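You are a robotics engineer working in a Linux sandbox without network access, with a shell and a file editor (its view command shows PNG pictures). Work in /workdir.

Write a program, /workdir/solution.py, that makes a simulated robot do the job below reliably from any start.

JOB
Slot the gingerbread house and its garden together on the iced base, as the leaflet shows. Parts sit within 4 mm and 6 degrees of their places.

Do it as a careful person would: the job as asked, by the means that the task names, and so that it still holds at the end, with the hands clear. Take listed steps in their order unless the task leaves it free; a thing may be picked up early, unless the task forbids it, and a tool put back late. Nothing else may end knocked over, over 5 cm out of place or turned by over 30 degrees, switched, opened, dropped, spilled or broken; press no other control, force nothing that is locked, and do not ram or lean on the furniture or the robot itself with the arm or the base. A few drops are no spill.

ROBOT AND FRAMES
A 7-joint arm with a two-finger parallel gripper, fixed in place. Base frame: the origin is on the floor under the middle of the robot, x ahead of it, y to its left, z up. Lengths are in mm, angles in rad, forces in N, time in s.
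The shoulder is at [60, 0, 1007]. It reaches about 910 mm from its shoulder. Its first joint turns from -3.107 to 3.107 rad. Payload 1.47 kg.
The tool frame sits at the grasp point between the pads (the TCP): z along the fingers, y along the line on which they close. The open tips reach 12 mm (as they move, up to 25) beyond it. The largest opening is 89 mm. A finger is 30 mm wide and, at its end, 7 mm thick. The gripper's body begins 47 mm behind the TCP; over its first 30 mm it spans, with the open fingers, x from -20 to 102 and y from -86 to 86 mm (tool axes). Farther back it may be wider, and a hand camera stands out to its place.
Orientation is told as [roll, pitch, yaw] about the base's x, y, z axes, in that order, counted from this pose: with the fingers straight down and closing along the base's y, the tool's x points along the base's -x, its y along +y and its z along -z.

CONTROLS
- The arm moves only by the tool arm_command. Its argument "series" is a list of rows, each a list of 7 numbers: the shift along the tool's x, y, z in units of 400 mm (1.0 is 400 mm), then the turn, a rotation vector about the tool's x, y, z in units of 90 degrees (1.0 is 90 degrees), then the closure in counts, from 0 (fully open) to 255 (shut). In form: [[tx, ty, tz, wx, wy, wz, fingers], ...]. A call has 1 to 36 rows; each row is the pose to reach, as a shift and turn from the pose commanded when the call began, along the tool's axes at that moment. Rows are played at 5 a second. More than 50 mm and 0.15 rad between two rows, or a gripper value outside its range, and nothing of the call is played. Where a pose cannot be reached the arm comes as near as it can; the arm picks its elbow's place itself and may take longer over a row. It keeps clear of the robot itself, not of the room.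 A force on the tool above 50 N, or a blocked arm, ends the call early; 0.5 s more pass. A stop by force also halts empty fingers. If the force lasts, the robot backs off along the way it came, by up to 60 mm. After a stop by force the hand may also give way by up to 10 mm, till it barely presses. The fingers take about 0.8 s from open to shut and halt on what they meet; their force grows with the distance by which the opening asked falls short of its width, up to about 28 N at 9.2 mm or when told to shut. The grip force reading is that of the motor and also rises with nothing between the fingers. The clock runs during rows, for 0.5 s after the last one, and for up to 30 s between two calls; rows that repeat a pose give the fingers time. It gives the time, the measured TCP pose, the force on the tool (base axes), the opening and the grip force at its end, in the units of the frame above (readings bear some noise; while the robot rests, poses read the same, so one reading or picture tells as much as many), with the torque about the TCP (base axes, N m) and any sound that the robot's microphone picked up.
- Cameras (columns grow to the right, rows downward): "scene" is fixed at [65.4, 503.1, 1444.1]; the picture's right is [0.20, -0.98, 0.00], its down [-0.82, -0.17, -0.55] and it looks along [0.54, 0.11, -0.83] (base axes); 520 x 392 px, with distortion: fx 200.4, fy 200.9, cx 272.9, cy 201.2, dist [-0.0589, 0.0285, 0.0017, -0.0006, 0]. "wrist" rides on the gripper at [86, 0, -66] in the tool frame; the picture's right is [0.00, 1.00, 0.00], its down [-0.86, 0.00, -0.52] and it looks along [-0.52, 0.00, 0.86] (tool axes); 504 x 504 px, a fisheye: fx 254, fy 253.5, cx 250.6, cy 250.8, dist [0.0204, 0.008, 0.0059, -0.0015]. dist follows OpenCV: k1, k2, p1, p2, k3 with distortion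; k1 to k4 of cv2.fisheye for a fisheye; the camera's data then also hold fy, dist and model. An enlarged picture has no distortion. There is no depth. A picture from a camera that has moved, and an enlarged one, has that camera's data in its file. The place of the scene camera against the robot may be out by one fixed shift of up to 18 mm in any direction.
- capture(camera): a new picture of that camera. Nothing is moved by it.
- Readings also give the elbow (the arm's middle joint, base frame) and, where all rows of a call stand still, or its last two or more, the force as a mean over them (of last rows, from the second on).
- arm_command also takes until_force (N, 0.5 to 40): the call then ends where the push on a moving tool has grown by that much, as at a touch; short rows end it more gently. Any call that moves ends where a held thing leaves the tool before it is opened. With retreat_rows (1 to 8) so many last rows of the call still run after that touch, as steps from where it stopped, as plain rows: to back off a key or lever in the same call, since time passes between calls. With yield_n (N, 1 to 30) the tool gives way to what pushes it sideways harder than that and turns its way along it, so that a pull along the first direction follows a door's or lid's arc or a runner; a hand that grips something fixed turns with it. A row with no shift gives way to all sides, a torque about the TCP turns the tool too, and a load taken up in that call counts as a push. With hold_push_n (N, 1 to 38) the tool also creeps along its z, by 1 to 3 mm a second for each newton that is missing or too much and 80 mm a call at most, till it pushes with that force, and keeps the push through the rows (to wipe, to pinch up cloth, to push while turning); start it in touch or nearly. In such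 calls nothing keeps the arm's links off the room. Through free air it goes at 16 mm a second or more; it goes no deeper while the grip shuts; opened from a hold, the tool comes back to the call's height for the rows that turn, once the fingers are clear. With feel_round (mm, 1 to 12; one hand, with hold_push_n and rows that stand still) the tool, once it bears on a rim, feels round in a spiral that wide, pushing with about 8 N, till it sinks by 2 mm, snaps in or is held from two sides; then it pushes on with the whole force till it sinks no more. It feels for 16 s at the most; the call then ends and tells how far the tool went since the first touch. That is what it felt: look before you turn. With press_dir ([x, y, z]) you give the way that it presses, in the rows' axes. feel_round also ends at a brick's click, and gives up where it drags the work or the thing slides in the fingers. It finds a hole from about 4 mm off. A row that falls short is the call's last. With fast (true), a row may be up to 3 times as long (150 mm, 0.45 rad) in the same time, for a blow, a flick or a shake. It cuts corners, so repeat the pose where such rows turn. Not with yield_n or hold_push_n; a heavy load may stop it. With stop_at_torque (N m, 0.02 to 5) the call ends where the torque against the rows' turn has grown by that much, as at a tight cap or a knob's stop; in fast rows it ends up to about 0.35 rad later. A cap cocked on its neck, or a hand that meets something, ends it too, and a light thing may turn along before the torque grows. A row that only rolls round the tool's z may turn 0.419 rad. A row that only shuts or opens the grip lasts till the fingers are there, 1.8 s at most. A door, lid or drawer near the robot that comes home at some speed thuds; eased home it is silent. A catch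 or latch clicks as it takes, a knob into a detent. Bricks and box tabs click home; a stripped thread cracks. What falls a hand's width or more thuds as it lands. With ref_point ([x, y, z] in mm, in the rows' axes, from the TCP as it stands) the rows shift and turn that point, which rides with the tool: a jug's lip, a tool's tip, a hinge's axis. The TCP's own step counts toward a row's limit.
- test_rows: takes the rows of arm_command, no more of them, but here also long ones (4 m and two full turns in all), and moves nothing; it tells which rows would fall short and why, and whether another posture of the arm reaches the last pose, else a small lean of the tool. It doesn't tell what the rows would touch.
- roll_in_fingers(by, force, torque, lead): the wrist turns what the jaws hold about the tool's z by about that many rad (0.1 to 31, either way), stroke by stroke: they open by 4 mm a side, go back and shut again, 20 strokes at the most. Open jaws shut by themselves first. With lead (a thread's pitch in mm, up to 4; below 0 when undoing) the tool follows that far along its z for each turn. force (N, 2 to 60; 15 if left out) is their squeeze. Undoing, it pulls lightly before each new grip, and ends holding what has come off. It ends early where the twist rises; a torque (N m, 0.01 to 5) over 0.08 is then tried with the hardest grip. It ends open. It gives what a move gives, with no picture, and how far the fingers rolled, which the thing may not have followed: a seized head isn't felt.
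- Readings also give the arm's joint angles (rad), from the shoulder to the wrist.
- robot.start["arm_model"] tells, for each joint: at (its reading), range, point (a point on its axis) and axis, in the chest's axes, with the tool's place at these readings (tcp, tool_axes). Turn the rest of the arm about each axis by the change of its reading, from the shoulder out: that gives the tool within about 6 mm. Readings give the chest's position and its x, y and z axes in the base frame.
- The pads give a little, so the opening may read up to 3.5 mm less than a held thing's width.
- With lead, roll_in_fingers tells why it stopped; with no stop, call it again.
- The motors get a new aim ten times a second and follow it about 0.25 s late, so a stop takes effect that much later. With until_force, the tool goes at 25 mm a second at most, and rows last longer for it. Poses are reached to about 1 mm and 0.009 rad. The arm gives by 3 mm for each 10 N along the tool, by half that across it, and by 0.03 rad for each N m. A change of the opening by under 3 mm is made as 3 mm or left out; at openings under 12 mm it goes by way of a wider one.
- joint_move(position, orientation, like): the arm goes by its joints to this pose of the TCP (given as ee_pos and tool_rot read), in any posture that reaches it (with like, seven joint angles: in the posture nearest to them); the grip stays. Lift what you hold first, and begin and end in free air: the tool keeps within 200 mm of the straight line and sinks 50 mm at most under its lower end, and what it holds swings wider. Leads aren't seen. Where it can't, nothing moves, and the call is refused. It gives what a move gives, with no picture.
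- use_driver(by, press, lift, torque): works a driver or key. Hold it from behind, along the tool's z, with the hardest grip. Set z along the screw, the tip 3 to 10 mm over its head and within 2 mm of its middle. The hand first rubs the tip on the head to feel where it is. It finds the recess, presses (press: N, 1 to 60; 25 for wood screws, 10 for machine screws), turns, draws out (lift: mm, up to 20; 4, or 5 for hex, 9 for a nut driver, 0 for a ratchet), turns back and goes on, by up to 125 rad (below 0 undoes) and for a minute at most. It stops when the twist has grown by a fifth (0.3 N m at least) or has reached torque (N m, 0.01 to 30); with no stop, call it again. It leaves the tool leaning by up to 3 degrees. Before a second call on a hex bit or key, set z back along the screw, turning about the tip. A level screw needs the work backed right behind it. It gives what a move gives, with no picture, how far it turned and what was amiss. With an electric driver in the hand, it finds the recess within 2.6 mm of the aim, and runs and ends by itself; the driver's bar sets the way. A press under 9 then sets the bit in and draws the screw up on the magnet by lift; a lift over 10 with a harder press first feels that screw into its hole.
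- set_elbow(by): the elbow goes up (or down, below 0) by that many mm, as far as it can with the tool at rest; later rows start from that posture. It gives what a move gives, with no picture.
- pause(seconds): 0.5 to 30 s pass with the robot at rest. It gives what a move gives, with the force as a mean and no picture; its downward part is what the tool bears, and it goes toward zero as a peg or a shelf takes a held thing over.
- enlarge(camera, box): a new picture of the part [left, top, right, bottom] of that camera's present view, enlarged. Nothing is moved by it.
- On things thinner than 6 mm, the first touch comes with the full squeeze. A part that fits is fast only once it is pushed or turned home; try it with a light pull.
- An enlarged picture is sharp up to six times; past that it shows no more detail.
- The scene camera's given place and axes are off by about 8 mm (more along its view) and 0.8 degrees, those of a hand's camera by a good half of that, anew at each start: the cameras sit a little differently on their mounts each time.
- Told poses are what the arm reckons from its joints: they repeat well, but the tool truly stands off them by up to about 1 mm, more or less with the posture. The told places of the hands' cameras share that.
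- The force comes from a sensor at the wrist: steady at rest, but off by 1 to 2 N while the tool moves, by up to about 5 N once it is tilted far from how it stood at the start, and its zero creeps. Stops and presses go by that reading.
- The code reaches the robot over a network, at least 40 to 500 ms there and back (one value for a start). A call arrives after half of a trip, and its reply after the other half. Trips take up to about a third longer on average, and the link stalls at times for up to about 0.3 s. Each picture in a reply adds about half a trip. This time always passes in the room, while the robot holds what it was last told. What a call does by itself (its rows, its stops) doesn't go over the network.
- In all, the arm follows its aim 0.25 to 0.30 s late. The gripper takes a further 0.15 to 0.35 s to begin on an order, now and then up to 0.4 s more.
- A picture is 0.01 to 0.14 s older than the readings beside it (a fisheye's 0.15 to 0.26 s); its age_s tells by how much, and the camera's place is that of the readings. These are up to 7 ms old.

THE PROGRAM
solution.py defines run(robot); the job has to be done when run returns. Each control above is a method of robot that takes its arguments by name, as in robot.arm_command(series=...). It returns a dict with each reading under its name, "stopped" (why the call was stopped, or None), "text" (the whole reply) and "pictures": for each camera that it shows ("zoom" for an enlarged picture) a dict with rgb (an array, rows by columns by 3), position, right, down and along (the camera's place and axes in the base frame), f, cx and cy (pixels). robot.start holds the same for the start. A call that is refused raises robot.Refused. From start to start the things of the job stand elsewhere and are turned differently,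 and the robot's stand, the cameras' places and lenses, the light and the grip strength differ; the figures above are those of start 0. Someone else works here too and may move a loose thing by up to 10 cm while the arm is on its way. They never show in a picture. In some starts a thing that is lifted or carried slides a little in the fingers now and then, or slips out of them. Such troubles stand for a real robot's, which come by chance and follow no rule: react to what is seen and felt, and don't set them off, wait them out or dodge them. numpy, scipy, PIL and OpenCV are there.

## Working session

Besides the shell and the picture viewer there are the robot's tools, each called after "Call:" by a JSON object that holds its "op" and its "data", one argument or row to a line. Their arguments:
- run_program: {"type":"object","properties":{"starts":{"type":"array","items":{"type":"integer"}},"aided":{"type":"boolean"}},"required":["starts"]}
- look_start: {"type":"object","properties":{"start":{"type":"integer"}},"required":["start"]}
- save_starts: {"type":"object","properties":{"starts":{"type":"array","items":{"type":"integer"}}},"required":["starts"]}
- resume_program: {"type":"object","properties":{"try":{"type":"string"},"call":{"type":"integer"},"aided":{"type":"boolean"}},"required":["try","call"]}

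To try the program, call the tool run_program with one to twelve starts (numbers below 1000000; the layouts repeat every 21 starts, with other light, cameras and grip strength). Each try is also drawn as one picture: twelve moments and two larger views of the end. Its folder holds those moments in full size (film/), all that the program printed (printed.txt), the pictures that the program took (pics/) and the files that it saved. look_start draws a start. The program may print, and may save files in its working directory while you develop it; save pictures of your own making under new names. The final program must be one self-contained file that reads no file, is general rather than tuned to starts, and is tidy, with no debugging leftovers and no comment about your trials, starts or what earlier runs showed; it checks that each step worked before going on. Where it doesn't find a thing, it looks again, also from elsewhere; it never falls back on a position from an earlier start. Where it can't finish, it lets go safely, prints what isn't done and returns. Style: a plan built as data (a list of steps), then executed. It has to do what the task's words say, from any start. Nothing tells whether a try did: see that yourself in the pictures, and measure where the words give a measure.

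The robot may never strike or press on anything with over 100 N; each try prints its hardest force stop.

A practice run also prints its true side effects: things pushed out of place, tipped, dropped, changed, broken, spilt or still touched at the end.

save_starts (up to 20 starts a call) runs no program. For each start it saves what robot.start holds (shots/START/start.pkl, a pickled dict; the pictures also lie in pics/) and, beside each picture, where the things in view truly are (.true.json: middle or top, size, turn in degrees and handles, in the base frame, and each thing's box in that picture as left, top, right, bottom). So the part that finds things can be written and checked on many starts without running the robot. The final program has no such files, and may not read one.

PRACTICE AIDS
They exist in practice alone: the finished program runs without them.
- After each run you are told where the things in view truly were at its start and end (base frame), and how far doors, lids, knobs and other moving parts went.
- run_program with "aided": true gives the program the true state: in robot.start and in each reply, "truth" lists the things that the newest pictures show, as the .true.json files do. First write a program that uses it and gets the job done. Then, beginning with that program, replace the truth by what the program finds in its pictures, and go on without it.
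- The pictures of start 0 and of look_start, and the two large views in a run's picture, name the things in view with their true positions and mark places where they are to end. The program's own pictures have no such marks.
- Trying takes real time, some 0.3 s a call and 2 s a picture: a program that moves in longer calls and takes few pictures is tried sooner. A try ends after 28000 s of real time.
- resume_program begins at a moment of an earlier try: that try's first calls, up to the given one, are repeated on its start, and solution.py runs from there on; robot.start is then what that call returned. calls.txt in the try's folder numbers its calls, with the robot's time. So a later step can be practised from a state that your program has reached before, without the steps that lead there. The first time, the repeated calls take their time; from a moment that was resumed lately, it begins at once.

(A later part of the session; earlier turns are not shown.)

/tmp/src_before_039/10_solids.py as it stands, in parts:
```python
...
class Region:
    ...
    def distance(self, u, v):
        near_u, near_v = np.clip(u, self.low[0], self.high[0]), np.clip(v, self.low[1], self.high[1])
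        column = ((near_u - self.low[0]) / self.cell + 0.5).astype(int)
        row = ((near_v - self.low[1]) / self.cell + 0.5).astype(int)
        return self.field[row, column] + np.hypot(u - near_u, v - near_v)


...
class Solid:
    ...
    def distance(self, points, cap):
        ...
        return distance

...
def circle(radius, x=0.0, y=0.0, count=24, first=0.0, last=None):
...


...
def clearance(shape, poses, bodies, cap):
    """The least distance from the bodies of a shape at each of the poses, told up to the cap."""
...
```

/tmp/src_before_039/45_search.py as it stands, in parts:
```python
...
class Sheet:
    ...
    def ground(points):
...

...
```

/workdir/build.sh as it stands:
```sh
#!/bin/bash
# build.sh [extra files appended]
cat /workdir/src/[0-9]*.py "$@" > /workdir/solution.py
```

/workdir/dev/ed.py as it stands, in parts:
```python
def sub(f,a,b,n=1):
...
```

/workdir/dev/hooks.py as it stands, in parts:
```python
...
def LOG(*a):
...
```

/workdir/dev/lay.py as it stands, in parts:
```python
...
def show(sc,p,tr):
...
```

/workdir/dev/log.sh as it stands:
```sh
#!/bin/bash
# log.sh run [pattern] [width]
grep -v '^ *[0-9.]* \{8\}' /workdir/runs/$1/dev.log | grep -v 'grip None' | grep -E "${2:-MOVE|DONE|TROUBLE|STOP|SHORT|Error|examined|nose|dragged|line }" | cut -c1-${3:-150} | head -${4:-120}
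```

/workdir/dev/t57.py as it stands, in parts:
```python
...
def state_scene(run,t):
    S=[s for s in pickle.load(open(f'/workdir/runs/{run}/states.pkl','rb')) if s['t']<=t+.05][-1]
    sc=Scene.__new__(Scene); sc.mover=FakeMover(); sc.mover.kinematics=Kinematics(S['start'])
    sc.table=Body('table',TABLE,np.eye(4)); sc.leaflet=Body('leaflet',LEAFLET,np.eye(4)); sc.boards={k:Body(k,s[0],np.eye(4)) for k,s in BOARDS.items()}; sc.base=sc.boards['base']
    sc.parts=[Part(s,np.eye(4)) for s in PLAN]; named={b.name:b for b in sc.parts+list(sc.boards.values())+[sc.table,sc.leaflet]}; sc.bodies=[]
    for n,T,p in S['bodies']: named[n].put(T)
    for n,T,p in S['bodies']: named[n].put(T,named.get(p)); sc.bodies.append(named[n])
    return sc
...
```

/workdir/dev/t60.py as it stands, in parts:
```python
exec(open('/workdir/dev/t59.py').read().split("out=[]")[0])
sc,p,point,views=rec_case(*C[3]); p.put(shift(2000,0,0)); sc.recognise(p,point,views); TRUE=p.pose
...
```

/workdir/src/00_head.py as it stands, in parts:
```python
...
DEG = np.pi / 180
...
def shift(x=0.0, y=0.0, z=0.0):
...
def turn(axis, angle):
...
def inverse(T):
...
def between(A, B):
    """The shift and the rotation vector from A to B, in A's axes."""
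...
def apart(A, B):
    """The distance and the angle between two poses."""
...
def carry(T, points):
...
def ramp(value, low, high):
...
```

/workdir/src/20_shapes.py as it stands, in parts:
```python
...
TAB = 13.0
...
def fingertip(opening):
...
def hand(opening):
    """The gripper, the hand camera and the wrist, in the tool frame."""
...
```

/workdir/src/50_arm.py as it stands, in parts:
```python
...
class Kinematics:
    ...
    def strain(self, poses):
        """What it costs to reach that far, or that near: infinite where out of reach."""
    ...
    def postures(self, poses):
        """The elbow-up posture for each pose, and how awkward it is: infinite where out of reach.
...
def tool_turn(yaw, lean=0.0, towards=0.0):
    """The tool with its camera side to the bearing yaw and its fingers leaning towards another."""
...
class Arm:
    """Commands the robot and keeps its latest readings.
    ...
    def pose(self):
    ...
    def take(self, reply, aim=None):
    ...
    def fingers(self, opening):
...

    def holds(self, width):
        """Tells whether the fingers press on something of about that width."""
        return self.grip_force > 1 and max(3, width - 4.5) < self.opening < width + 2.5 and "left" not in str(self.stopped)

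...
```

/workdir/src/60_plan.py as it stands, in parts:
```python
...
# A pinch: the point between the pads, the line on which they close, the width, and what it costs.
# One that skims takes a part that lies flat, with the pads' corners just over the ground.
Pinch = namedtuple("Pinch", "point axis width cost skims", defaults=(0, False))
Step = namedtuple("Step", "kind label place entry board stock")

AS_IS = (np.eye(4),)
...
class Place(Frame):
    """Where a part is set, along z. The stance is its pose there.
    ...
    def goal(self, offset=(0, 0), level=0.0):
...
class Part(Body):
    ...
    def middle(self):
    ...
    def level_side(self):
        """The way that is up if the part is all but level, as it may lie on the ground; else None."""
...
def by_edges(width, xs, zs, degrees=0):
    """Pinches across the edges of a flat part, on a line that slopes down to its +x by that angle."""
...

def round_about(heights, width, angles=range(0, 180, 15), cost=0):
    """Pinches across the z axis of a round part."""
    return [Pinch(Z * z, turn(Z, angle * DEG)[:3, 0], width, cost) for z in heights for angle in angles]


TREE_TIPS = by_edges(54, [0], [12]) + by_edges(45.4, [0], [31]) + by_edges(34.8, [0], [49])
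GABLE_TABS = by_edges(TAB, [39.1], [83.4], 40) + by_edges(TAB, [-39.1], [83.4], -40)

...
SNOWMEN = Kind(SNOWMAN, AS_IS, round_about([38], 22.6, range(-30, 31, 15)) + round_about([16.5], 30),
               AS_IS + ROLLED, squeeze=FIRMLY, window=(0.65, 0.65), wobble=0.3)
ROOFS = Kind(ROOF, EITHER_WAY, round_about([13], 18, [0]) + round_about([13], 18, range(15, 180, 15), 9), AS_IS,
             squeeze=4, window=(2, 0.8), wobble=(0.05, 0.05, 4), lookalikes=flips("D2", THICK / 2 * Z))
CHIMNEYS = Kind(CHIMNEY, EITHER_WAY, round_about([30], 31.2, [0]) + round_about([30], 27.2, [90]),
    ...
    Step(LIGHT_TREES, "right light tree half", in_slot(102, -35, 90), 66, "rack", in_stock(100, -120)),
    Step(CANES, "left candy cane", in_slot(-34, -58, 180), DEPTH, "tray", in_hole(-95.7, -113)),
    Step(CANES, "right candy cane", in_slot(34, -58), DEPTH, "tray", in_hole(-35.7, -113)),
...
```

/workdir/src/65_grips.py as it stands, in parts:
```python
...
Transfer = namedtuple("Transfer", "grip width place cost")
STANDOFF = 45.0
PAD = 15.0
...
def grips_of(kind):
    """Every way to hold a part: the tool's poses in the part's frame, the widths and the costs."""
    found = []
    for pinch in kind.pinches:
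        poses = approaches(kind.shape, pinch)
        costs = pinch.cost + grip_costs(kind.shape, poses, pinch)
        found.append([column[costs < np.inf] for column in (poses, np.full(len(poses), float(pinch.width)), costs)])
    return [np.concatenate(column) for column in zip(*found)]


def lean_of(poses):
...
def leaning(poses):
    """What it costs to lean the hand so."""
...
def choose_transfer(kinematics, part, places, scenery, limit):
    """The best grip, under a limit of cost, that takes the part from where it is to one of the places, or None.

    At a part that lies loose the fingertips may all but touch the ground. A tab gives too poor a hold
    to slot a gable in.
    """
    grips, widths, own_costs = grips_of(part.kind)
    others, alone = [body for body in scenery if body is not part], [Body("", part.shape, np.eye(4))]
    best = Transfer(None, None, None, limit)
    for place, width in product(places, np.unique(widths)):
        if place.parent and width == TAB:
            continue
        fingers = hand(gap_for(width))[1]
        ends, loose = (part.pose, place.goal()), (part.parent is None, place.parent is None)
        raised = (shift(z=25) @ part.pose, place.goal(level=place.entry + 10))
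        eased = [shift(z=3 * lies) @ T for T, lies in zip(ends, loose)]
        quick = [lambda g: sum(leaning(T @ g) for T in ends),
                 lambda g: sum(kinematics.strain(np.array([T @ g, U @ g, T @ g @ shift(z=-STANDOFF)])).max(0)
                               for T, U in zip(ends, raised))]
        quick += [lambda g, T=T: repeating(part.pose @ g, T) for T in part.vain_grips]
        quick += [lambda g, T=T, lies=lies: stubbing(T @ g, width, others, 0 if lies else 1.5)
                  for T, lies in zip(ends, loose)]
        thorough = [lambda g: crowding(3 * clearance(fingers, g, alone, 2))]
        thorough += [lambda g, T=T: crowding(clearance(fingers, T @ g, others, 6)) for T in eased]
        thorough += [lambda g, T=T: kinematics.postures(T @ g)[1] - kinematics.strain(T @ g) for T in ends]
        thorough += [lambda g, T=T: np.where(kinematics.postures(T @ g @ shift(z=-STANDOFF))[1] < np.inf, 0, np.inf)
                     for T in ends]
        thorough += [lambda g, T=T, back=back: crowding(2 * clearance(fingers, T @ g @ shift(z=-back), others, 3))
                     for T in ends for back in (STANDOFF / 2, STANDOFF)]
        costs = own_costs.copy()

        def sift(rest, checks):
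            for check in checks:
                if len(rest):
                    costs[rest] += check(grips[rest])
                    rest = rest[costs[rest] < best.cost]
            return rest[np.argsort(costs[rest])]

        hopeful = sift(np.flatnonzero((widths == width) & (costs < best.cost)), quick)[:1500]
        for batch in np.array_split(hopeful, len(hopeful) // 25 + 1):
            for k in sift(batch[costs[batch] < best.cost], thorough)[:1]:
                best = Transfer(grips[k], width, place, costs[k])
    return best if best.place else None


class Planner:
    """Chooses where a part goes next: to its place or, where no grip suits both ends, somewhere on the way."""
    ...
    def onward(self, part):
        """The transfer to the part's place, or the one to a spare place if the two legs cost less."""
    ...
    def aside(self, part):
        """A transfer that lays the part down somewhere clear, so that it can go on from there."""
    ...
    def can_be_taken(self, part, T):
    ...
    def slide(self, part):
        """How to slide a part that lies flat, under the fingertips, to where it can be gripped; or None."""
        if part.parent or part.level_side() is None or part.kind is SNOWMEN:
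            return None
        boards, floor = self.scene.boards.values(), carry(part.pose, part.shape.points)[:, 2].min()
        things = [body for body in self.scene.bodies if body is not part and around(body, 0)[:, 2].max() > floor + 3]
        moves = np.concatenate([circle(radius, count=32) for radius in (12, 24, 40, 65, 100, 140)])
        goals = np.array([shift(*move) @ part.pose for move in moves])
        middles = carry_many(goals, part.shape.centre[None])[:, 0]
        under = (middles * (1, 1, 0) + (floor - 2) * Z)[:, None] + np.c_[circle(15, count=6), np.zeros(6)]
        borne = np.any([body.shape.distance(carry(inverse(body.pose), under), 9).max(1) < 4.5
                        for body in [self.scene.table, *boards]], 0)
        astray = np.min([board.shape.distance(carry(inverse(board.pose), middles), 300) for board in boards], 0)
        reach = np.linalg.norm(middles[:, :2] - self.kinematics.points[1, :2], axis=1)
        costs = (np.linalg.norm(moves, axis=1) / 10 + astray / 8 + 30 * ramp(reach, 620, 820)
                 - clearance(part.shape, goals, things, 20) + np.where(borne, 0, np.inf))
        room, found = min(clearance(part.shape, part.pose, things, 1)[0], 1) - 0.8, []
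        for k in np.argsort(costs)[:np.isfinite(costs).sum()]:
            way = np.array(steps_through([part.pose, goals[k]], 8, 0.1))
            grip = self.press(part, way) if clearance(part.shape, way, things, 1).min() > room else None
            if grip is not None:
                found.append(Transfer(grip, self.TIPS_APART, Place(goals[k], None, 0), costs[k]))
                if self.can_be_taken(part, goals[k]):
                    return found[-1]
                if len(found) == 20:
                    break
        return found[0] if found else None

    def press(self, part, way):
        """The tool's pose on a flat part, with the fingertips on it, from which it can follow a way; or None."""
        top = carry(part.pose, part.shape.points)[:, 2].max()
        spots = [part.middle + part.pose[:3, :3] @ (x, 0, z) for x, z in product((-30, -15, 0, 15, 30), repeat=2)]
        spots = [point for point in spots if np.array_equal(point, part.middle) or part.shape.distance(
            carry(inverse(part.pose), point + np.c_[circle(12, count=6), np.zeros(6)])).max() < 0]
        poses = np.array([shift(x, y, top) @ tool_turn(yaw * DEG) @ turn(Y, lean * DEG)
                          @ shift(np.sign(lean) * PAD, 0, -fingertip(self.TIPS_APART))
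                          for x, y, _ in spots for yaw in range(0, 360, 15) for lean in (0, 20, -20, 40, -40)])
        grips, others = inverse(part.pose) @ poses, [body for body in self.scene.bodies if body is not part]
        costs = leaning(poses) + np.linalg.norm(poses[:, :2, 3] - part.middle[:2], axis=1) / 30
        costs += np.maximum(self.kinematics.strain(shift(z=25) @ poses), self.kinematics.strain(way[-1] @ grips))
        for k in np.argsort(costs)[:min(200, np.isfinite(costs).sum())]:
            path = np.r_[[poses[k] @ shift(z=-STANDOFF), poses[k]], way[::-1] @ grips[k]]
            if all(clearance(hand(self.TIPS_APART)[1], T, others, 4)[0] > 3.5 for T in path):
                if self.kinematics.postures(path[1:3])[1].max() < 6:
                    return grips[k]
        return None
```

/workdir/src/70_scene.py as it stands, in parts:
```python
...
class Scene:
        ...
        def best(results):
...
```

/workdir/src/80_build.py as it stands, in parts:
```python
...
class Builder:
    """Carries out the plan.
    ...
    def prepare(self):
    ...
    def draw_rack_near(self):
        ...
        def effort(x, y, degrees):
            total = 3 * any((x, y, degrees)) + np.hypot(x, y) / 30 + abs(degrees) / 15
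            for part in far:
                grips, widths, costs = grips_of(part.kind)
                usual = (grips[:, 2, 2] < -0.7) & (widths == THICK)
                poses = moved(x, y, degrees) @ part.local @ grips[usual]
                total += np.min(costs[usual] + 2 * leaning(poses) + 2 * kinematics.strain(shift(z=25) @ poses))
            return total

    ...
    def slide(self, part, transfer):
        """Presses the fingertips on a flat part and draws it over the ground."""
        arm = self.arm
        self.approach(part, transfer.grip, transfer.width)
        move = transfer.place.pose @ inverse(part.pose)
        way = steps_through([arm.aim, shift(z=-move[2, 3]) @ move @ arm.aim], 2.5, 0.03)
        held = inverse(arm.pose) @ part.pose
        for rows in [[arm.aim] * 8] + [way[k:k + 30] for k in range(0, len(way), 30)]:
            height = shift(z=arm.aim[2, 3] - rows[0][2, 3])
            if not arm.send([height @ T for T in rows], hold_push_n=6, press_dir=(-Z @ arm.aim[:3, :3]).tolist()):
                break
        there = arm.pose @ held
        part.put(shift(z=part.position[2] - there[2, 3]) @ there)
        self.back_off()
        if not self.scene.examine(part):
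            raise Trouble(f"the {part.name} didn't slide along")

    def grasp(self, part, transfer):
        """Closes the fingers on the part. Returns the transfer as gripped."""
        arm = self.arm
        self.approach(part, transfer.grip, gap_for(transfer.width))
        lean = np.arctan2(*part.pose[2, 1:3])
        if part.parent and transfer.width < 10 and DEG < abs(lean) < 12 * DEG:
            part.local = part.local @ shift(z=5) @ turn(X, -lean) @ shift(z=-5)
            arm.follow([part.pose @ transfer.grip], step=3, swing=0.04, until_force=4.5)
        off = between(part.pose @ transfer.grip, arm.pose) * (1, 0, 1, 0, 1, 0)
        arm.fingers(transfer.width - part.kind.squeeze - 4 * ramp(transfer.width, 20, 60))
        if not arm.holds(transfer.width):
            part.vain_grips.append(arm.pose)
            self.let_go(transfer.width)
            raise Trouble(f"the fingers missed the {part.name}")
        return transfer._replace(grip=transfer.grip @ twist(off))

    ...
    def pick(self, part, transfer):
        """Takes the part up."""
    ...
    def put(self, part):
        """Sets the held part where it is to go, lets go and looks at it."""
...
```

```bash
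cd /workdir && for f in runs/03[6-9]*/dev.log; do awk -v f=$f '/MOVE/{p=$3 $4 $5} / grip \(/{match($0,/float64\([0-9.]+\)/); w=substr($0,RSTART+8,RLENGTH-9)} /closed/ && w>12 && p!~/roof|snow|chimn/ {print p,w,$3,$5}' $f; done | sed 's/left//;s/right//;s/back//;s/front//' | sort | awk '{printf "%s %s %s %s | ", $1,$2,$3,$4}'
```

```text
6.0 4.8 26.3  | 6.0 4.8 26.4  | 6.0 5.0 26.9  | 6.0 5.1 22.5  | 6.0 5.1 26.1  | 6.0 5.2 26.3  | 6.0 5.2 27.0  | 6.0 5.3 26.4  | 6.0 5.3 26.6  | 6.0 5.3 27.2  | 6.0 5.4 10.6  | 6.0 5.5 21.0  | 6.0 5.6 20.4  | 6.0 5.6 21.3  | 6.0 5.8 12.5  | candycane 8.0 10.9 27.9 | candycane 8.0 7.2 27.6 | candycane 8.0 7.9 22.7 | candycane 8.0 7.9 23.1 | candycane 8.0 7.9 27.5 | candycane 8.0 7.9 27.8 | candycane 8.0 7.9 28.1 | candycane 8.0 7.9 28.1 | candycane 8.0 8.0 27.2 | candycane 8.0 8.0 27.5 | candycane 8.0 8.0 27.5 | candycane 8.0 8.0 27.6 | candycane 8.0 8.0 27.6 | candycane 8.0 8.0 27.8 | candycane 8.0 8.0 27.8 | candycane 8.0 8.0 27.8 | candycane 8.0 8.0 27.8 | candycane 8.0 8.0 27.9 | candycane 8.0 8.0 27.9 | candycane 8.0 8.0 27.9 | candycane 8.0 8.0 27.9 | candycane 8.0 8.0 28.0 | candycane 8.0 8.0 28.0 | candycane 8.0 8.0 28.0 | candycane 8.0 8.0 28.0 | candycane 8.0 8.0 28.1 | candycane 8.0 8.0 28.2 | candycane 8.0 8.1 20.7 | candycane 8.0 8.1 20.9 | candycane 8.0 8.1 20.9 | candycane 8.0 8.1 21.0 | candycane 8.0 8.1 21.1 | candycane 8.0 8.1 21.4 | candycane 8.0 8.1 21.6 | candycane 8.0 8.1 22.8 | candycane 8.0 8.1 23.3 | candycane 8.0 8.1 23.9 | candycane 8.0 8.1 23.9 | candycane 8.0 8.1 24.2 | candycane 8.0 8.1 27.5 | candycane 8.0 8.1 27.5 | candycane 8.0 8.1 27.9 | candycane 8.0 8.1 28.1 | candycane 8.0 8.2 20.7 | candycane 8.0 8.2 20.9 | candycane 8.0 8.2 21.1 | candycane 8.0 8.2 21.8 | candycane 8.0 8.2 21.8 | darktree 34.8 34.3 11.7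 | darktree 34.8 34.4 11.0 | darktree 34.8 52.3 5.4 | darktree 6.0 4.3 26.1 | darktree 6.0 4.8 26.7 | darktree 6.0 4.8 26.8 | darktree 6.0 4.8 26.9 | darktree 6.0 4.8 27.0 | darktree 6.0 4.8 27.3 | darktree 6.0 4.9 27.1 | darktree 6.0 5.0 27.4 | darktree 6.0 5.0 27.8 | darktree 6.0 5.1 20.2 | darktree 6.0 5.1 20.3 | darktree 6.0 5.2 26.9 | darktree 6.0 5.2 26.9 | darktree 6.0 5.2 27.0 | darktree 6.0 5.2 27.7 | darktree 6.0 5.3 13.7 | darktree 6.0 5.3 20.3 | darktree 6.0 5.3 20.6 | darktree 6.0 5.3 22.1 | darktree 6.0 5.3 26.4 | darktree 6.0 5.3 26.5 | darktree 6.0 5.3 26.9 | darktree 6.0 5.3 27.1 | darktree 6.0 5.3 27.2 | darktree 6.0 5.3 27.2 | darktree 6.0 5.3 27.6 | darktree 6.0 5.4 19.7 | darktree 6.0 5.5 21.3 | darktree 6.0 5.5 22.2 | darktree 6.0 5.5 22.4 | darktree 6.0 5.5 27.1 | darktree 6.0 5.5 27.8 | darktree 6.0 5.6 13.4 | darktree 6.0 5.6 21.8 | darktree 6.0 5.7 12.6 | darktree 6.0 5.7 23.0 | darktree 6.0 5.7 23.3 | darktree 6.0 5.9 21.0 | door 30.0 29.5 27.0 | door 30.0 29.5 27.3 | door 30.0 29.6 21.5 | door 6.0 29.5 27.0 | door 6.0 5.9 20.6 | door 6.0 5.9 21.1 | door 6.0 5.9 21.1 | door 6.0 5.9 22.1 | door 6.0 5.9 27.5 | door 6.0 6.0 22.3 | door 6.0 6.0 22.3 | door 6.0 6.0 23.0 | door 6.0 6.0 26.8 | door 6.0 6.0 26.8 | door 6.0 6.0 27.1 | door 6.0 6.0 27.4 | door 6.0 6.0 27.4 | door 6.0 6.1 20.2 | door 6.0 6.1 21.4 | door 6.0 6.1 26.6 | door 6.0 6.1 26.8 | door 6.0 6.1 26.8 | door 6.0 6.1 27.1 | door 6.0 6.1 27.2 | door 6.0 6.1 27.2 | door 6.0 6.1 27.9 | door 6.0 6.6 21.3 | fence 6.0 4.3 26.4 | fence 6.0 4.4 26.4 | fence 6.0 4.5 22.0 | fence 6.0 4.5 22.6 | fence 6.0 4.8 25.8 | fence 6.0 4.8 25.9 | fence 6.0 4.8 26.3 | fence 6.0 4.8 26.6 | fence 6.0 4.8 26.6 | fence 6.0 4.8 26.6 | fence 6.0 4.8 26.6 | fence 6.0 4.9 25.9 | fence 6.0 4.9 26.6 | fence 6.0 5.1 23.5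 | fence 6.0 5.1 26.7 | fence 6.0 5.2 21.6 | fence 6.0 5.2 26.9 | fence 6.0 5.3 21.1 | fence 6.0 5.3 22.1 | fence 6.0 5.3 26.5 | fence 6.0 5.4 19.8 | fence 6.0 5.4 20.1 | fence 6.0 5.4 20.2 | fence 6.0 5.5 12.1 | fence 6.0 5.5 21.8 | fence 6.0 5.6 19.6 | fence 6.0 5.6 19.9 | fence 6.0 5.6 27.3 | gable 13.0 12.8 15.4 | gable 13.0 13.1 12.1 | gable 13.0 13.1 13.4 | gable 13.0 13.2 12.3 | gable 13.0 13.2 12.4 | gable 13.0 13.2 12.5 | gable 13.0 13.2 14.9 | gable 13.0 13.2 15.1 | gable 13.0 13.2 15.2 | gable 13.0 13.2 16.9 | gable 13.0 13.2 17.1 | gable 13.0 13.3 13.2 | gable 6.0 13.3 13.0 | gable 6.0 4.4 26.0 | gable 6.0 4.8 26.4 | gable 6.0 4.8 26.4 | gable 6.0 5.1 19.5 | gable 6.0 5.1 20.7 | gable 6.0 5.1 22.9 | gable 6.0 5.1 23.2 | gable 6.0 5.1 25.9 | gable 6.0 5.1 26.4 | gable 6.0 5.1 26.4 | gable 6.0 5.2 26.2 | gable 6.0 5.2 26.2 | gable 6.0 5.2 26.3 | gable 6.0 5.2 26.4 | gable 6.0 5.2 26.4 | gable 6.0 5.2 26.7 | gable 6.0 5.2 26.8 | gable 6.0 5.2 27.0 | gable 6.0 5.3 26.2 | gable 6.0 5.3 26.6 | gable 6.0 5.3 26.9 | gable 6.0 5.3 27.1 | gable 6.0 5.4 19.7 | gable 6.0 5.5 11.8 | gable 6.0 5.5 21.1 | gable 6.0 5.5 21.7 | gable 6.0 5.5 21.9 | gable 6.0 5.5 26.4 | gable 6.0 5.5 27.1 | gable 6.0 5.6 19.8 | gable 6.0 5.6 20.1 | gable 6.0 5.6 20.4 | gable 6.0 5.6 21.8 | gable 6.0 5.6 22.1 | gable 6.0 5.6 22.1 | gable 6.0 5.7 13.1 | gable 6.0 5.7 26.3 | gable 6.0 5.7 27.0 | gable 6.0 5.8 26.5 | gable 6.0 5.8 26.7 | gable 6.0 5.8 26.7 | gable 6.0 5.8 26.9 | lighttree 34.8 50.7 16.4 | lighttree 45.4 43.3 15.5 | lighttree 45.4 52.1 6.4 | lighttree 6.0 33.9 12.1 | lighttree 6.0 33.9 12.6 | lighttree 6.0 33.9 12.8 | lighttree 6.0 34.4 10.5 | lighttree 6.0 4.8 25.9 | lighttree 6.0 4.8 26.2 | lighttree 6.0 4.8 26.4 | lighttree 6.0 4.8 27.1 | lighttree 6.0 5.1 20.0 | lighttree 6.0 5.1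 26.4 | lighttree 6.0 5.2 26.0 | lighttree 6.0 5.2 26.5 | lighttree 6.0 5.2 26.9 | lighttree 6.0 5.3 21.6 | lighttree 6.0 5.3 22.0 | lighttree 6.0 5.3 22.1 | lighttree 6.0 5.3 22.6 | lighttree 6.0 5.3 26.1 | lighttree 6.0 5.3 26.4 | lighttree 6.0 5.3 26.5 | lighttree 6.0 5.3 26.7 | lighttree 6.0 5.3 26.9 | lighttree 6.0 5.4 19.6 | lighttree 6.0 5.5 22.1 | lighttree 6.0 5.5 22.1 | lighttree 6.0 5.5 22.2 | lighttree 6.0 5.5 22.2 | lighttree 6.0 5.5 22.5 | lighttree 6.0 5.5 26.4 | lighttree 6.0 5.5 26.6 | lighttree 6.0 5.6 19.9 | lighttree 6.0 5.6 20.3 | lighttree 6.0 5.6 27.7 | lighttree 6.0 5.6 27.8 | lighttree 6.0 5.7 22.3 | lighttree 6.0 5.7 23.3 | lighttree 6.0 5.8 27.0 | lighttree 6.0 5.8 27.0 | sidewall 6.0 4.4 25.7 | sidewall 6.0 4.5 25.7 | sidewall 6.0 4.5 26.2 | sidewall 6.0 4.8 25.9 | sidewall 6.0 4.8 26.1 | sidewall 6.0 4.8 26.3 | sidewall 6.0 4.8 26.3 | sidewall 6.0 4.8 26.4 | sidewall 6.0 4.8 26.4 | sidewall 6.0 4.8 26.5 | sidewall 6.0 4.8 27.0 | sidewall 6.0 4.9 26.1 | sidewall 6.0 4.9 26.2 | sidewall 6.0 5.0 26.3 | sidewall 6.0 5.0 26.7 | sidewall 6.0 5.1 22.3 | sidewall 6.0 5.1 22.5 | sidewall 6.0 5.1 26.6 | sidewall 6.0 5.2 25.9 | sidewall 6.0 5.2 26.0 | sidewall 6.0 5.2 26.2 | sidewall 6.0 5.3 26.2 | sidewall 6.0 5.3 26.3 | sidewall 6.0 5.3 26.6 | sidewall 6.0 5.3 26.7 | sidewall 6.0 5.4 19.9 | sidewall 6.0 5.4 20.0 | sidewall 6.0 5.4 20.4 | sidewall 6.0 5.5 13.6 | sidewall 6.0 5.5 20.4 | sidewall 6.0 5.5 20.4 | sidewall 6.0 5.5 20.6 | sidewall 6.0 5.5 20.9 | sidewall 6.0 5.5 21.1 | sidewall 6.0 5.5 21.3 | sidewall 6.0 5.5 21.9 | sidewall 6.0 5.5 22.4 | sidewall 6.0 5.5 26.3 | sidewall 6.0 5.6 13.5 | sidewall 6.0 5.6 20.1 | sidewall 6.0 5.6 20.5 | sidewall 6.0 5.6 21.8 | sidewall 6.0 5.6 22.0 | sidewall 6.0 5.6 26.4 | sidewall 6.0 5.6 26.5 | sidewall 6.0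 5.6 26.7 | sidewall 6.0 5.6 26.8 | sidewall 6.0 5.6 27.0 | sidewall 62.0 59.6 6.4 | sidewall 62.0 59.6 6.9 | sidewall 62.0 59.6 7.0 | sidewall 62.0 60.1 5.5 | sidewall 62.0 60.1 6.6 | 
```

```bash
cd /workdir && python3 - <<'E'
import sys; sys.path.insert(0,'/workdir/dev')
from ed import sub
sub('50_arm.py','''    def holds(self, width):''','''    def pinch(self, width, squeeze, force=10.5):
        """Closes the fingers by the squeeze past a width, and anew, more tightly, till they press with about that force."""
        self.fingers(width - squeeze)
        for _ in range(2):
            if self.holds(width) and self.grip_force < force - 2:
                squeeze += (force - self.grip_force) / 2.2
                self.fingers(width + 2)
                self.fingers(width - squeeze)

    def holds(self, width):''')
sub('80_build.py','''arm.fingers(transfer.width - part.kind.squeeze - 4 * ramp(transfer.width, 20, 60))''','''arm.pinch(transfer.width, part.kind.squeeze + 4 * ramp(transfer.width, 20, 60))''')
sub('80_build.py','''grips, widths, costs = grips_of(part.kind)''','''grips, widths, costs, _ = grips_of(part.kind)''')
sub('60_plan.py','''# One that skims takes a part that lies flat, with the pads' corners just over the ground.
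Pinch = namedtuple("Pinch", "point axis width cost skims", defaults=(0, False))''','''# One that skims takes a part that lies flat, with the pads' corners just over the ground.
# A makeshift one holds well enough to shift a part, but not to set it in.
Pinch = namedtuple("Pinch", "point axis width cost skims makeshift", defaults=(0, False, False))''')
sub('60_plan.py','''def round_about(heights, width, angles=range(0, 180, 15), cost=0):
    """Pinches across the z axis of a round part."""
    return [Pinch(Z * z, turn(Z, angle * DEG)[:3, 0], width, cost) for z in heights for angle in angles]

''','''def round_about(heights, width, angles=range(0, 180, 15)):
    """Pinches across the z axis of a round part."""
    return [Pinch(Z * z, turn(Z, angle * DEG)[:3, 0], width) for z in heights for angle in angles]


def makeshift(pinches):
    return [pinch._replace(cost=3, makeshift=True) for pinch in pinches]

''')
sub('60_plan.py','''GABLE_TABS = by_edges(TAB, [39.1], [83.4], 40) + by_edges(TAB, [-39.1], [83.4], -40)''','''GABLE_TABS = makeshift(by_edges(TAB, [39.1], [83.4], 40) + by_edges(TAB, [-39.1], [83.4], -40))''')
sub('60_plan.py','''round_about([13], 18, range(15, 180, 15), 9), AS_IS,''','''makeshift(round_about([13], 18, range(15, 180, 15))), AS_IS,''')
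sub('65_grips.py','''the widths and the costs."""''','''the widths, the costs, and which are makeshift."""''')
sub('65_grips.py','''        found.append([column[costs < np.inf] for column in (poses, np.full(len(poses), float(pinch.width)), costs)])''',
'''        columns = poses, np.full(len(poses), float(pinch.width)), costs, np.full(len(poses), pinch.makeshift)
        found.append([column[costs < np.inf] for column in columns])''')
sub('65_grips.py','''    At a part that lies loose the fingertips may all but touch the ground. A tab gives too poor a hold
    to slot a gable in.
    """
    grips, widths, own_costs = grips_of(part.kind)''','''    At a part that lies loose the fingertips may all but touch the ground.
    """
    grips, widths, own_costs, poor = grips_of(part.kind)''')
sub('65_grips.py','''        if place.parent and width == TAB:
            continue
''','')
sub('65_grips.py','''        costs = own_costs.copy()
''','''        costs = np.where(poor & (place.parent is not None), np.inf, own_costs)
''')
sub('65_grips.py','''        for batch in np.array_split(hopeful, len(hopeful) // 25 + 1):''','''        for batch in np.array_split(hopeful, len(hopeful) // 25 + 1):''')
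# slide for any loose part
sub('65_grips.py','''        """How to slide a part that lies flat, under the fingertips, to where it can be gripped; or None."""
        if part.parent or part.level_side() is None or part.kind is SNOWMEN:
            return None
''','''        """How to slide a loose part, under the fingertips, to where it can be gripped; or None."""
        if part.parent:
            return None
''')
E
grep -n "TIPS_APART" src/*.py; grep -n "grips_of" dev/*.py | cut -c1-100
```

```text
src/65_grips.py:140:    EASY, AWKWARD, TIPS_APART = 3.0, 30.0, 16
src/65_grips.py:249:                found.append(Transfer(grip, self.TIPS_APART, Place(goals[k], None, 0), costs[k]))
src/65_grips.py:263:                          @ shift(np.sign(lean) * PAD, 0, -fingertip(self.TIPS_APART))
src/65_grips.py:270:            if all(clearance(hand(self.TIPS_APART)[1], T, others, 4)[0] > 3.5 for T in path):
dev/t22.py:4:g,w,c=grips_of(CANES); print(len(g))
dev/t25.py:5:for k in {s.kind for s in PLAN}: grips_of(k); mem('grips %d'%len(grips_of(k)[0]))
dev/t42.py:5:grips,widths,costs=grips_of(p.kind); K=P.kinematics; others=[b for b in sc.bodies if b 
dev/t57.py:14:    grips,widths,c=grips_of(p.kind); others=[b for b in sc.bodies if b is not p]
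dev/t7.py:3:for k in {s.kind for s in PLAN}: grips_of(k)
dev/t7.py:4:print('grips %.1fs'%(time.time()-t0),[len(grips_of(s.kind)[0]) for s in PLAN])
```

```bash
cd /workdir && python3 - <<'E'
import sys; sys.path.insert(0,'/workdir/dev')
from ed import sub
sub('65_grips.py','''    EASY, AWKWARD, TIPS_APART = 3.0, 30.0, 16''','''    EASY, AWKWARD = 3.0, 30.0''')
sub('65_grips.py','''            grip = self.press(part, way) if clearance(part.shape, way, things, 1).min() > room else None
            if grip is not None:
                found.append(Transfer(grip, self.TIPS_APART, Place(goals[k], None, 0), costs[k]))
''','''            if clearance(part.shape, way, things, 1).min() > room and (press := self.press(part, way)):
                found.append(Transfer(*press, Place(goals[k], None, 0), costs[k]))
''')
s=open('/workdir/src/65_grips.py').read(); i=s.index('    def press(self')
s=s[:i]+'''    def press(self, part, way):
        """A pose of the tool on a part, with the fingertips on top, from which it can follow a way; and the opening.

        On a flat face the fingertips stand apart. None if there is no such pose.
        """
        points = carry(part.pose, part.shape.points)
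        top, ring = points[:, 2].max(), np.c_[circle(12, count=6), np.zeros(6)]
        spots = [part.middle + part.pose[:3, :3] @ (x, 0, z) for x, z in product((-30, -15, 0, 15, 30), repeat=2)]
        spots = [point for point in spots if part.level_side() is not None
                 and part.shape.distance(carry(inverse(part.pose), point + ring)).max() < 0]
        opening = 16 if spots else 4
        spots = spots or [min(points[points[:, 2] > top - 1], key=lambda point: np.linalg.norm(point - part.middle))]
        poses = np.array([shift(x, y, top) @ tool_turn(yaw * DEG) @ turn(Y, lean * DEG)
                          @ shift(np.sign(lean) * PAD, 0, -fingertip(opening))
                          for x, y, _ in spots for yaw in range(0, 360, 15) for lean in (0, 20, -20, 40, -40)])
        grips, others = inverse(part.pose) @ poses, [body for body in self.scene.bodies if body is not part]
        costs = leaning(poses) + np.linalg.norm(poses[:, :2, 3] - part.middle[:2], axis=1) / 30
        costs += np.maximum(self.kinematics.strain(shift(z=25) @ poses), self.kinematics.strain(way[-1] @ grips))
        for k in np.argsort(costs)[:min(200, np.isfinite(costs).sum())]:
            path = np.r_[[poses[k] @ shift(z=-STANDOFF), poses[k]], way[::-1] @ grips[k]]
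            if all(clearance(hand(opening)[1], T, others, 4)[0] > 3.5 for T in path):
                if self.kinematics.postures(path[1:3])[1].max() < 6:
                    return grips[k], opening
        return None


'''
open('/workdir/src/65_grips.py','w').write(s)
sub('80_build.py','''Presses the fingertips on a flat part and draws it over the ground.''','''Presses the fingertips on a part and draws it over the ground.''')
E
./build.sh dev/hooks.py; cat > dev/t61.py <<'E'
exec(open('/workdir/dev/t57.py').read().split("if __name__")[0])
sc=state_scene('040_start73',991.5); pl=Planner(sc); p=sc.parts[13]; K=sc.mover.kinematics
print(p.pose.round(2), p in sc.bodies)
t0=time.time(); r=pl.slide(p); print(r and (carry(inverse(sc.base.pose),r.place.position)-carry(inverse(sc.base.pose),p.position),lean_of(p.pose@r.grip)/DEG,r.width,pl.can_be_taken(p,r.place.pose)),time.time()-t0)
for run,t,k in (('040_start69',984.8,7),('040_start72',588.4,6),('040_start72',861.1,7)):
    sc=state_scene(run,t); pl=Planner(sc); p=sc.parts[k]; print(show(sc,p,pl.onward(p)))
E
python3 dev/t61.py
```

```text
[[1. 0. 0. 0.]
 [0. 1. 0. 0.]
 [0. 0. 1. 0.]
 [0. 0. 0. 1.]] False
None 0.016404390335083008
[ 0.  7. 37.] w18 x[ 0.   0.8 -0.6] lean 40 54 cost 19.2 r=512 to [36. 40. 70.] 
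NONE r=591
[ 0. -3. 36.] w18 x[ 0.  -0.9 -0.3] lean 20 44 cost 16.3 r=670 to [36. 40. 70.] 
```

```bash
cd /workdir && cat > dev/t61.py <<'E'
exec(open('/workdir/dev/t57.py').read().split("if __name__")[0].replace("if s['t']<=t+.05]","if s['t']<=t+.05 and (NEED is None or NEED in [b[0] for b in s['bodies']])]"))
NEED='left candy cane'
sc=state_scene('040_start73',991.5); pl=Planner(sc); p=sc.parts[13]; K=sc.mover.kinematics
t0=time.time(); r=pl.slide(p); print(r and (carry(inverse(sc.base.pose),r.place.position)-carry(inverse(sc.base.pose),p.position),lean_of(p.pose@r.grip)/DEG,r.width,pl.can_be_taken(p,r.place.pose)),time.time()-t0)
NEED=None
for run,t,k in (('040_start72',588.4,6),('040_start72',468.4,6)):
    sc=state_scene(run,t); pl=Planner(sc); p=sc.parts[k]; t0=time.time(); r=pl.aside(p); print(show(sc,p,r),between(p.pose,r.place.goal()).round(1),time.time()-t0)
    p.put(r.place.goal()); print(show(sc,p,pl.onward(p)))
E
python3 dev/t61.py
```

```text
(array([ -2.4 , -11.76,  -0.  ]), np.float64(0.0), 4, False) 35.1023428440094
[ 0. -5. 33.] w18 x[0. 1. 0.] lean 0 0 cost 6.5 r=591 to [-132.  185.   -1.] LAY [-16.7  42.3  -0.    0.    0.   -1.8] 2.6827340126037598
[ 0. 11. 35.] w18 x[ 0.  -0.6  0.8] lean 50 60 cost 16.4 r=627 to [-36.  40.  70.] 
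[ 0. -5. 33.] w18 x[0. 1. 0.] lean 0 0 cost 6.5 r=619 to [-130.  186.   -1.] LAY [-31.5  14.5   0.   -0.   -0.   -1.8] 0.19229650497436523
[ 0. 11. 35.] w18 x[ 0.  -0.6  0.8] lean 50 60 cost 16.4 r=625 to [-36.  40.  70.] 
```

```bash
cd /workdir && cat > dev/b41.py <<'E'
def _firm(self):
    self.prepare()
    for k, f in ((6, 14.0), (7, 16.5), (8, 16.0)):
        p = self.scene.parts[k]; Arm.pinch.__defaults__ = (f,)
        LOG('MOVE', p.name)
        tr = self.planner.best(p, [Place(p.pose, None, 0)])
        try:
            self.pick(p, tr); hold = p.parent
            self.arm.take(self.arm.robot.pause(seconds=30)); LOG('  after', self.arm.opening, self.arm.grip_force)
            hold.place = Place(hold.origin.pose, None, 0); self.put(p)
        except Trouble: pass
Builder.build = _firm
E
./build.sh dev/hooks.py dev/b41.py
```

```text
(no output)
```

Call:
{"op": "run_program", "data": {
  "starts": [70]
}}

```text
start 70: the program ran to its end; ended at 337 s after 111 calls; force stops 0; side effects: none; picture: runs/042_start70/film.png
truly, at the start (base frame, mm): iced house base middle [448.0, 396.0, 750.0], turned -40.0 degrees; gingerbread side wall middle [159.0, 724.0, 780.0], turned -21.0 degrees; gingerbread gable middle [180.0, 780.0, 803.0], turned -21.0 degrees; dark tree half middle [106.0, 680.0, 782.0], turned -21.0 degrees; light tree half middle [232.0, 633.0, 787.0], turned -21.0 degrees; gingerbread fence middle [117.0, 612.0, 767.0], turned -21.0 degrees; gingerbread roof panel middle [694.0, 230.0, 772.0], turned -48.0 degrees; candy cane middle [595.0, 170.0, 782.0], turned -48.0 degrees; gingerbread side wall middle [283.0, 677.0, 780.0], turned -21.0 degrees; gingerbread gable middle [304.0, 734.0, 803.0], turned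 -21.0 degrees; dark tree half middle [168.0, 656.0, 782.0], turned -21.0 degrees; light tree half middle [293.0, 609.0, 787.0], turned -21.0 degrees; gingerbread fence middle [240.0, 565.0, 767.0], turned -21.0 degrees; gingerbread roof panel middle [780.0, 134.0, 772.0], turned -48.0 degrees; candy cane middle [635.0, 126.0, 782.0], turned -48.0 degrees; chocolate door middle [159.0, 537.0, 773.0], turned -21.0 degrees
truly, at the end (base frame, mm): iced house base middle [448.0, 396.0, 750.0], turned -40.0 degrees; gingerbread side wall middle [153.0, 695.0, 780.0], turned -34.0 degrees; gingerbread gable middle [186.0, 745.0, 803.0], turned -34.0 degrees; dark tree half middle [91.0, 665.0, 782.0], turned -34.0 degrees; light tree half middle [201.0, 589.0, 787.0], turned -34.0 degrees; gingerbread fence middle [85.0, 596.0, 767.0], turned -34.0 degrees; gingerbread roof panel middle [694.0, 230.0, 772.0], turned -49.0 degrees; candy cane middle [595.0, 170.0, 782.0], turned -48.0 degrees; gingerbread side wall middle [262.0, 621.0, 780.0], turned -34.0 degrees; gingerbread gable middle [295.0, 671.0, 803.0], turned -34.0 degrees; dark tree half middle [145.0, 628.0, 782.0], turned -34.0 degrees; light tree half middle [256.0, 552.0, 787.0], turned -34.0 degrees; gingerbread fence middle [195.0, 521.0, 767.0], turned -34.0 degrees; gingerbread roof panel middle [779.0, 135.0, 772.0], turned -49.0 degrees; candy cane middle [635.0, 126.0, 782.0], turned -48.0 degrees; chocolate door middle [109.0, 514.0, 773.0], turned -34.0 degrees
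Not in place: left side wall, right side wall, door, back gable, front gable, snowman, left roof panel, right roof panel, chimney, left dark tree half, right dark tree half, left light tree half, right light tree half, left candy cane, right candy cane, left fence, right fence.
```

```bash
cd /workdir && dev/log.sh 042_start70 "MOVE|closed|after|TROUBLE|STOP|SOUND" 100 40
```

```text
 137.4   closed 5.5 F 11.3 joints [ 0.87  0.7   0.47  1.66 -0.38  0.9  -1.3 ]
 148.6 MOVE left roof panel
 167.1   closed 17.0 F 6.5 joints [ 0.35  0.89 -0.    1.22  0.01  1.03 -0.4 ]
 169.7   closed 16.6 F 15.0 joints [ 0.35  0.89 -0.    1.22  0.01  1.03 -0.4 ]
 202.5   after 16.6 14.2
 213.7 MOVE right roof panel
 224.9   closed 17.0 F 7.1 joints [ 0.13  1.    0.04  1.07  0.08  0.94 -0.63]
 227.4   closed 16.6 F 15.6 joints [ 0.13  1.    0.04  1.07  0.08  0.94 -0.63]
 260.2   after 16.6 15.7
 272.9 MOVE chimney
 284.4   closed 26.3 F 7.9 joints [-0.03  0.5   0.16  1.91 -0.11  0.75 -2.12]
 287.3   closed 25.5 F 16.9 joints [-0.03  0.5   0.16  1.91 -0.11  0.75 -2.12]
 320.0   after 25.5 17.4
```

```bash
cd /workdir && python3 - <<'E'
import sys; sys.path.insert(0,'/workdir/dev')
from ed import sub
sub('50_arm.py','force=10.5','force=13')
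sub('50_arm.py','''self.grip_force < force - 2:
                squeeze += (force - self.grip_force) / 2.2''','''self.grip_force < force - 3:
                squeeze += (force - self.grip_force) / 2.6''')
sub('60_plan.py','squeeze=4, window=(2, 0.8)','squeeze=5.3, window=(2, 0.8)')
E
./build.sh dev/hooks.py; python3 -c "import ast;ast.parse(open('/workdir/solution.py').read())"; cat > dev/check.py <<'E'
"""paste-free check: reads the 'truly, at the end' line from stdin and prints the errors against the places"""
import sys,re,numpy as np
G={'side wall':[(-45,40,22,90),(45,40,22,90)],'gable':[(0,0,45,0),(0,80,45,0)],'door':[(0,-12,15,0)],'dark tree half':[(-102,-35,24,0),(102,-35,24,0)],'light tree half':[(-102,-35,29,90),(102,-35,29,90)],'fence':[(-78,-94,9,0),(78,-94,9,0)],'roof panel':[(-43.5,40,79,0),(43.5,40,79,0)],'cane':[(-45.5,-58,23,0),(45.5,-58,23,0)],'snowman':[(-112,70,20,0)],'chimney':[(0,40,116,0)]}
for line in sys.stdin:
    T=[(n.strip(),np.array(eval(p)),float(a)) for n,p,a in re.findall(r'([a-z ]+) middle (\[.*?\]), turned (-?[\d.]+)',line)]
    if not T: continue
    b=[t for t in T if 'base' in t[0]][0]; a=np.radians(b[2]); R=np.array([[np.cos(a),np.sin(a)],[-np.sin(a),np.cos(a)]]); out=[]
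    for n,p,t in T:
        for k,g in G.items():
            if n.endswith(k):
                q=np.r_[R@(p-b[1])[:2],p[2]-761]; x=min(g,key=lambda x:np.linalg.norm(q-x[:3])); out.append((np.linalg.norm(q-x[:3]),abs((t-b[2]-x[3]+90)%180-90),k))
    print(len(out),'worst %.1f mm %s'%max(out)[::2],'| %.0f deg %s'%max(o[1:] for o in out))
E
```

```text
(no output)
```

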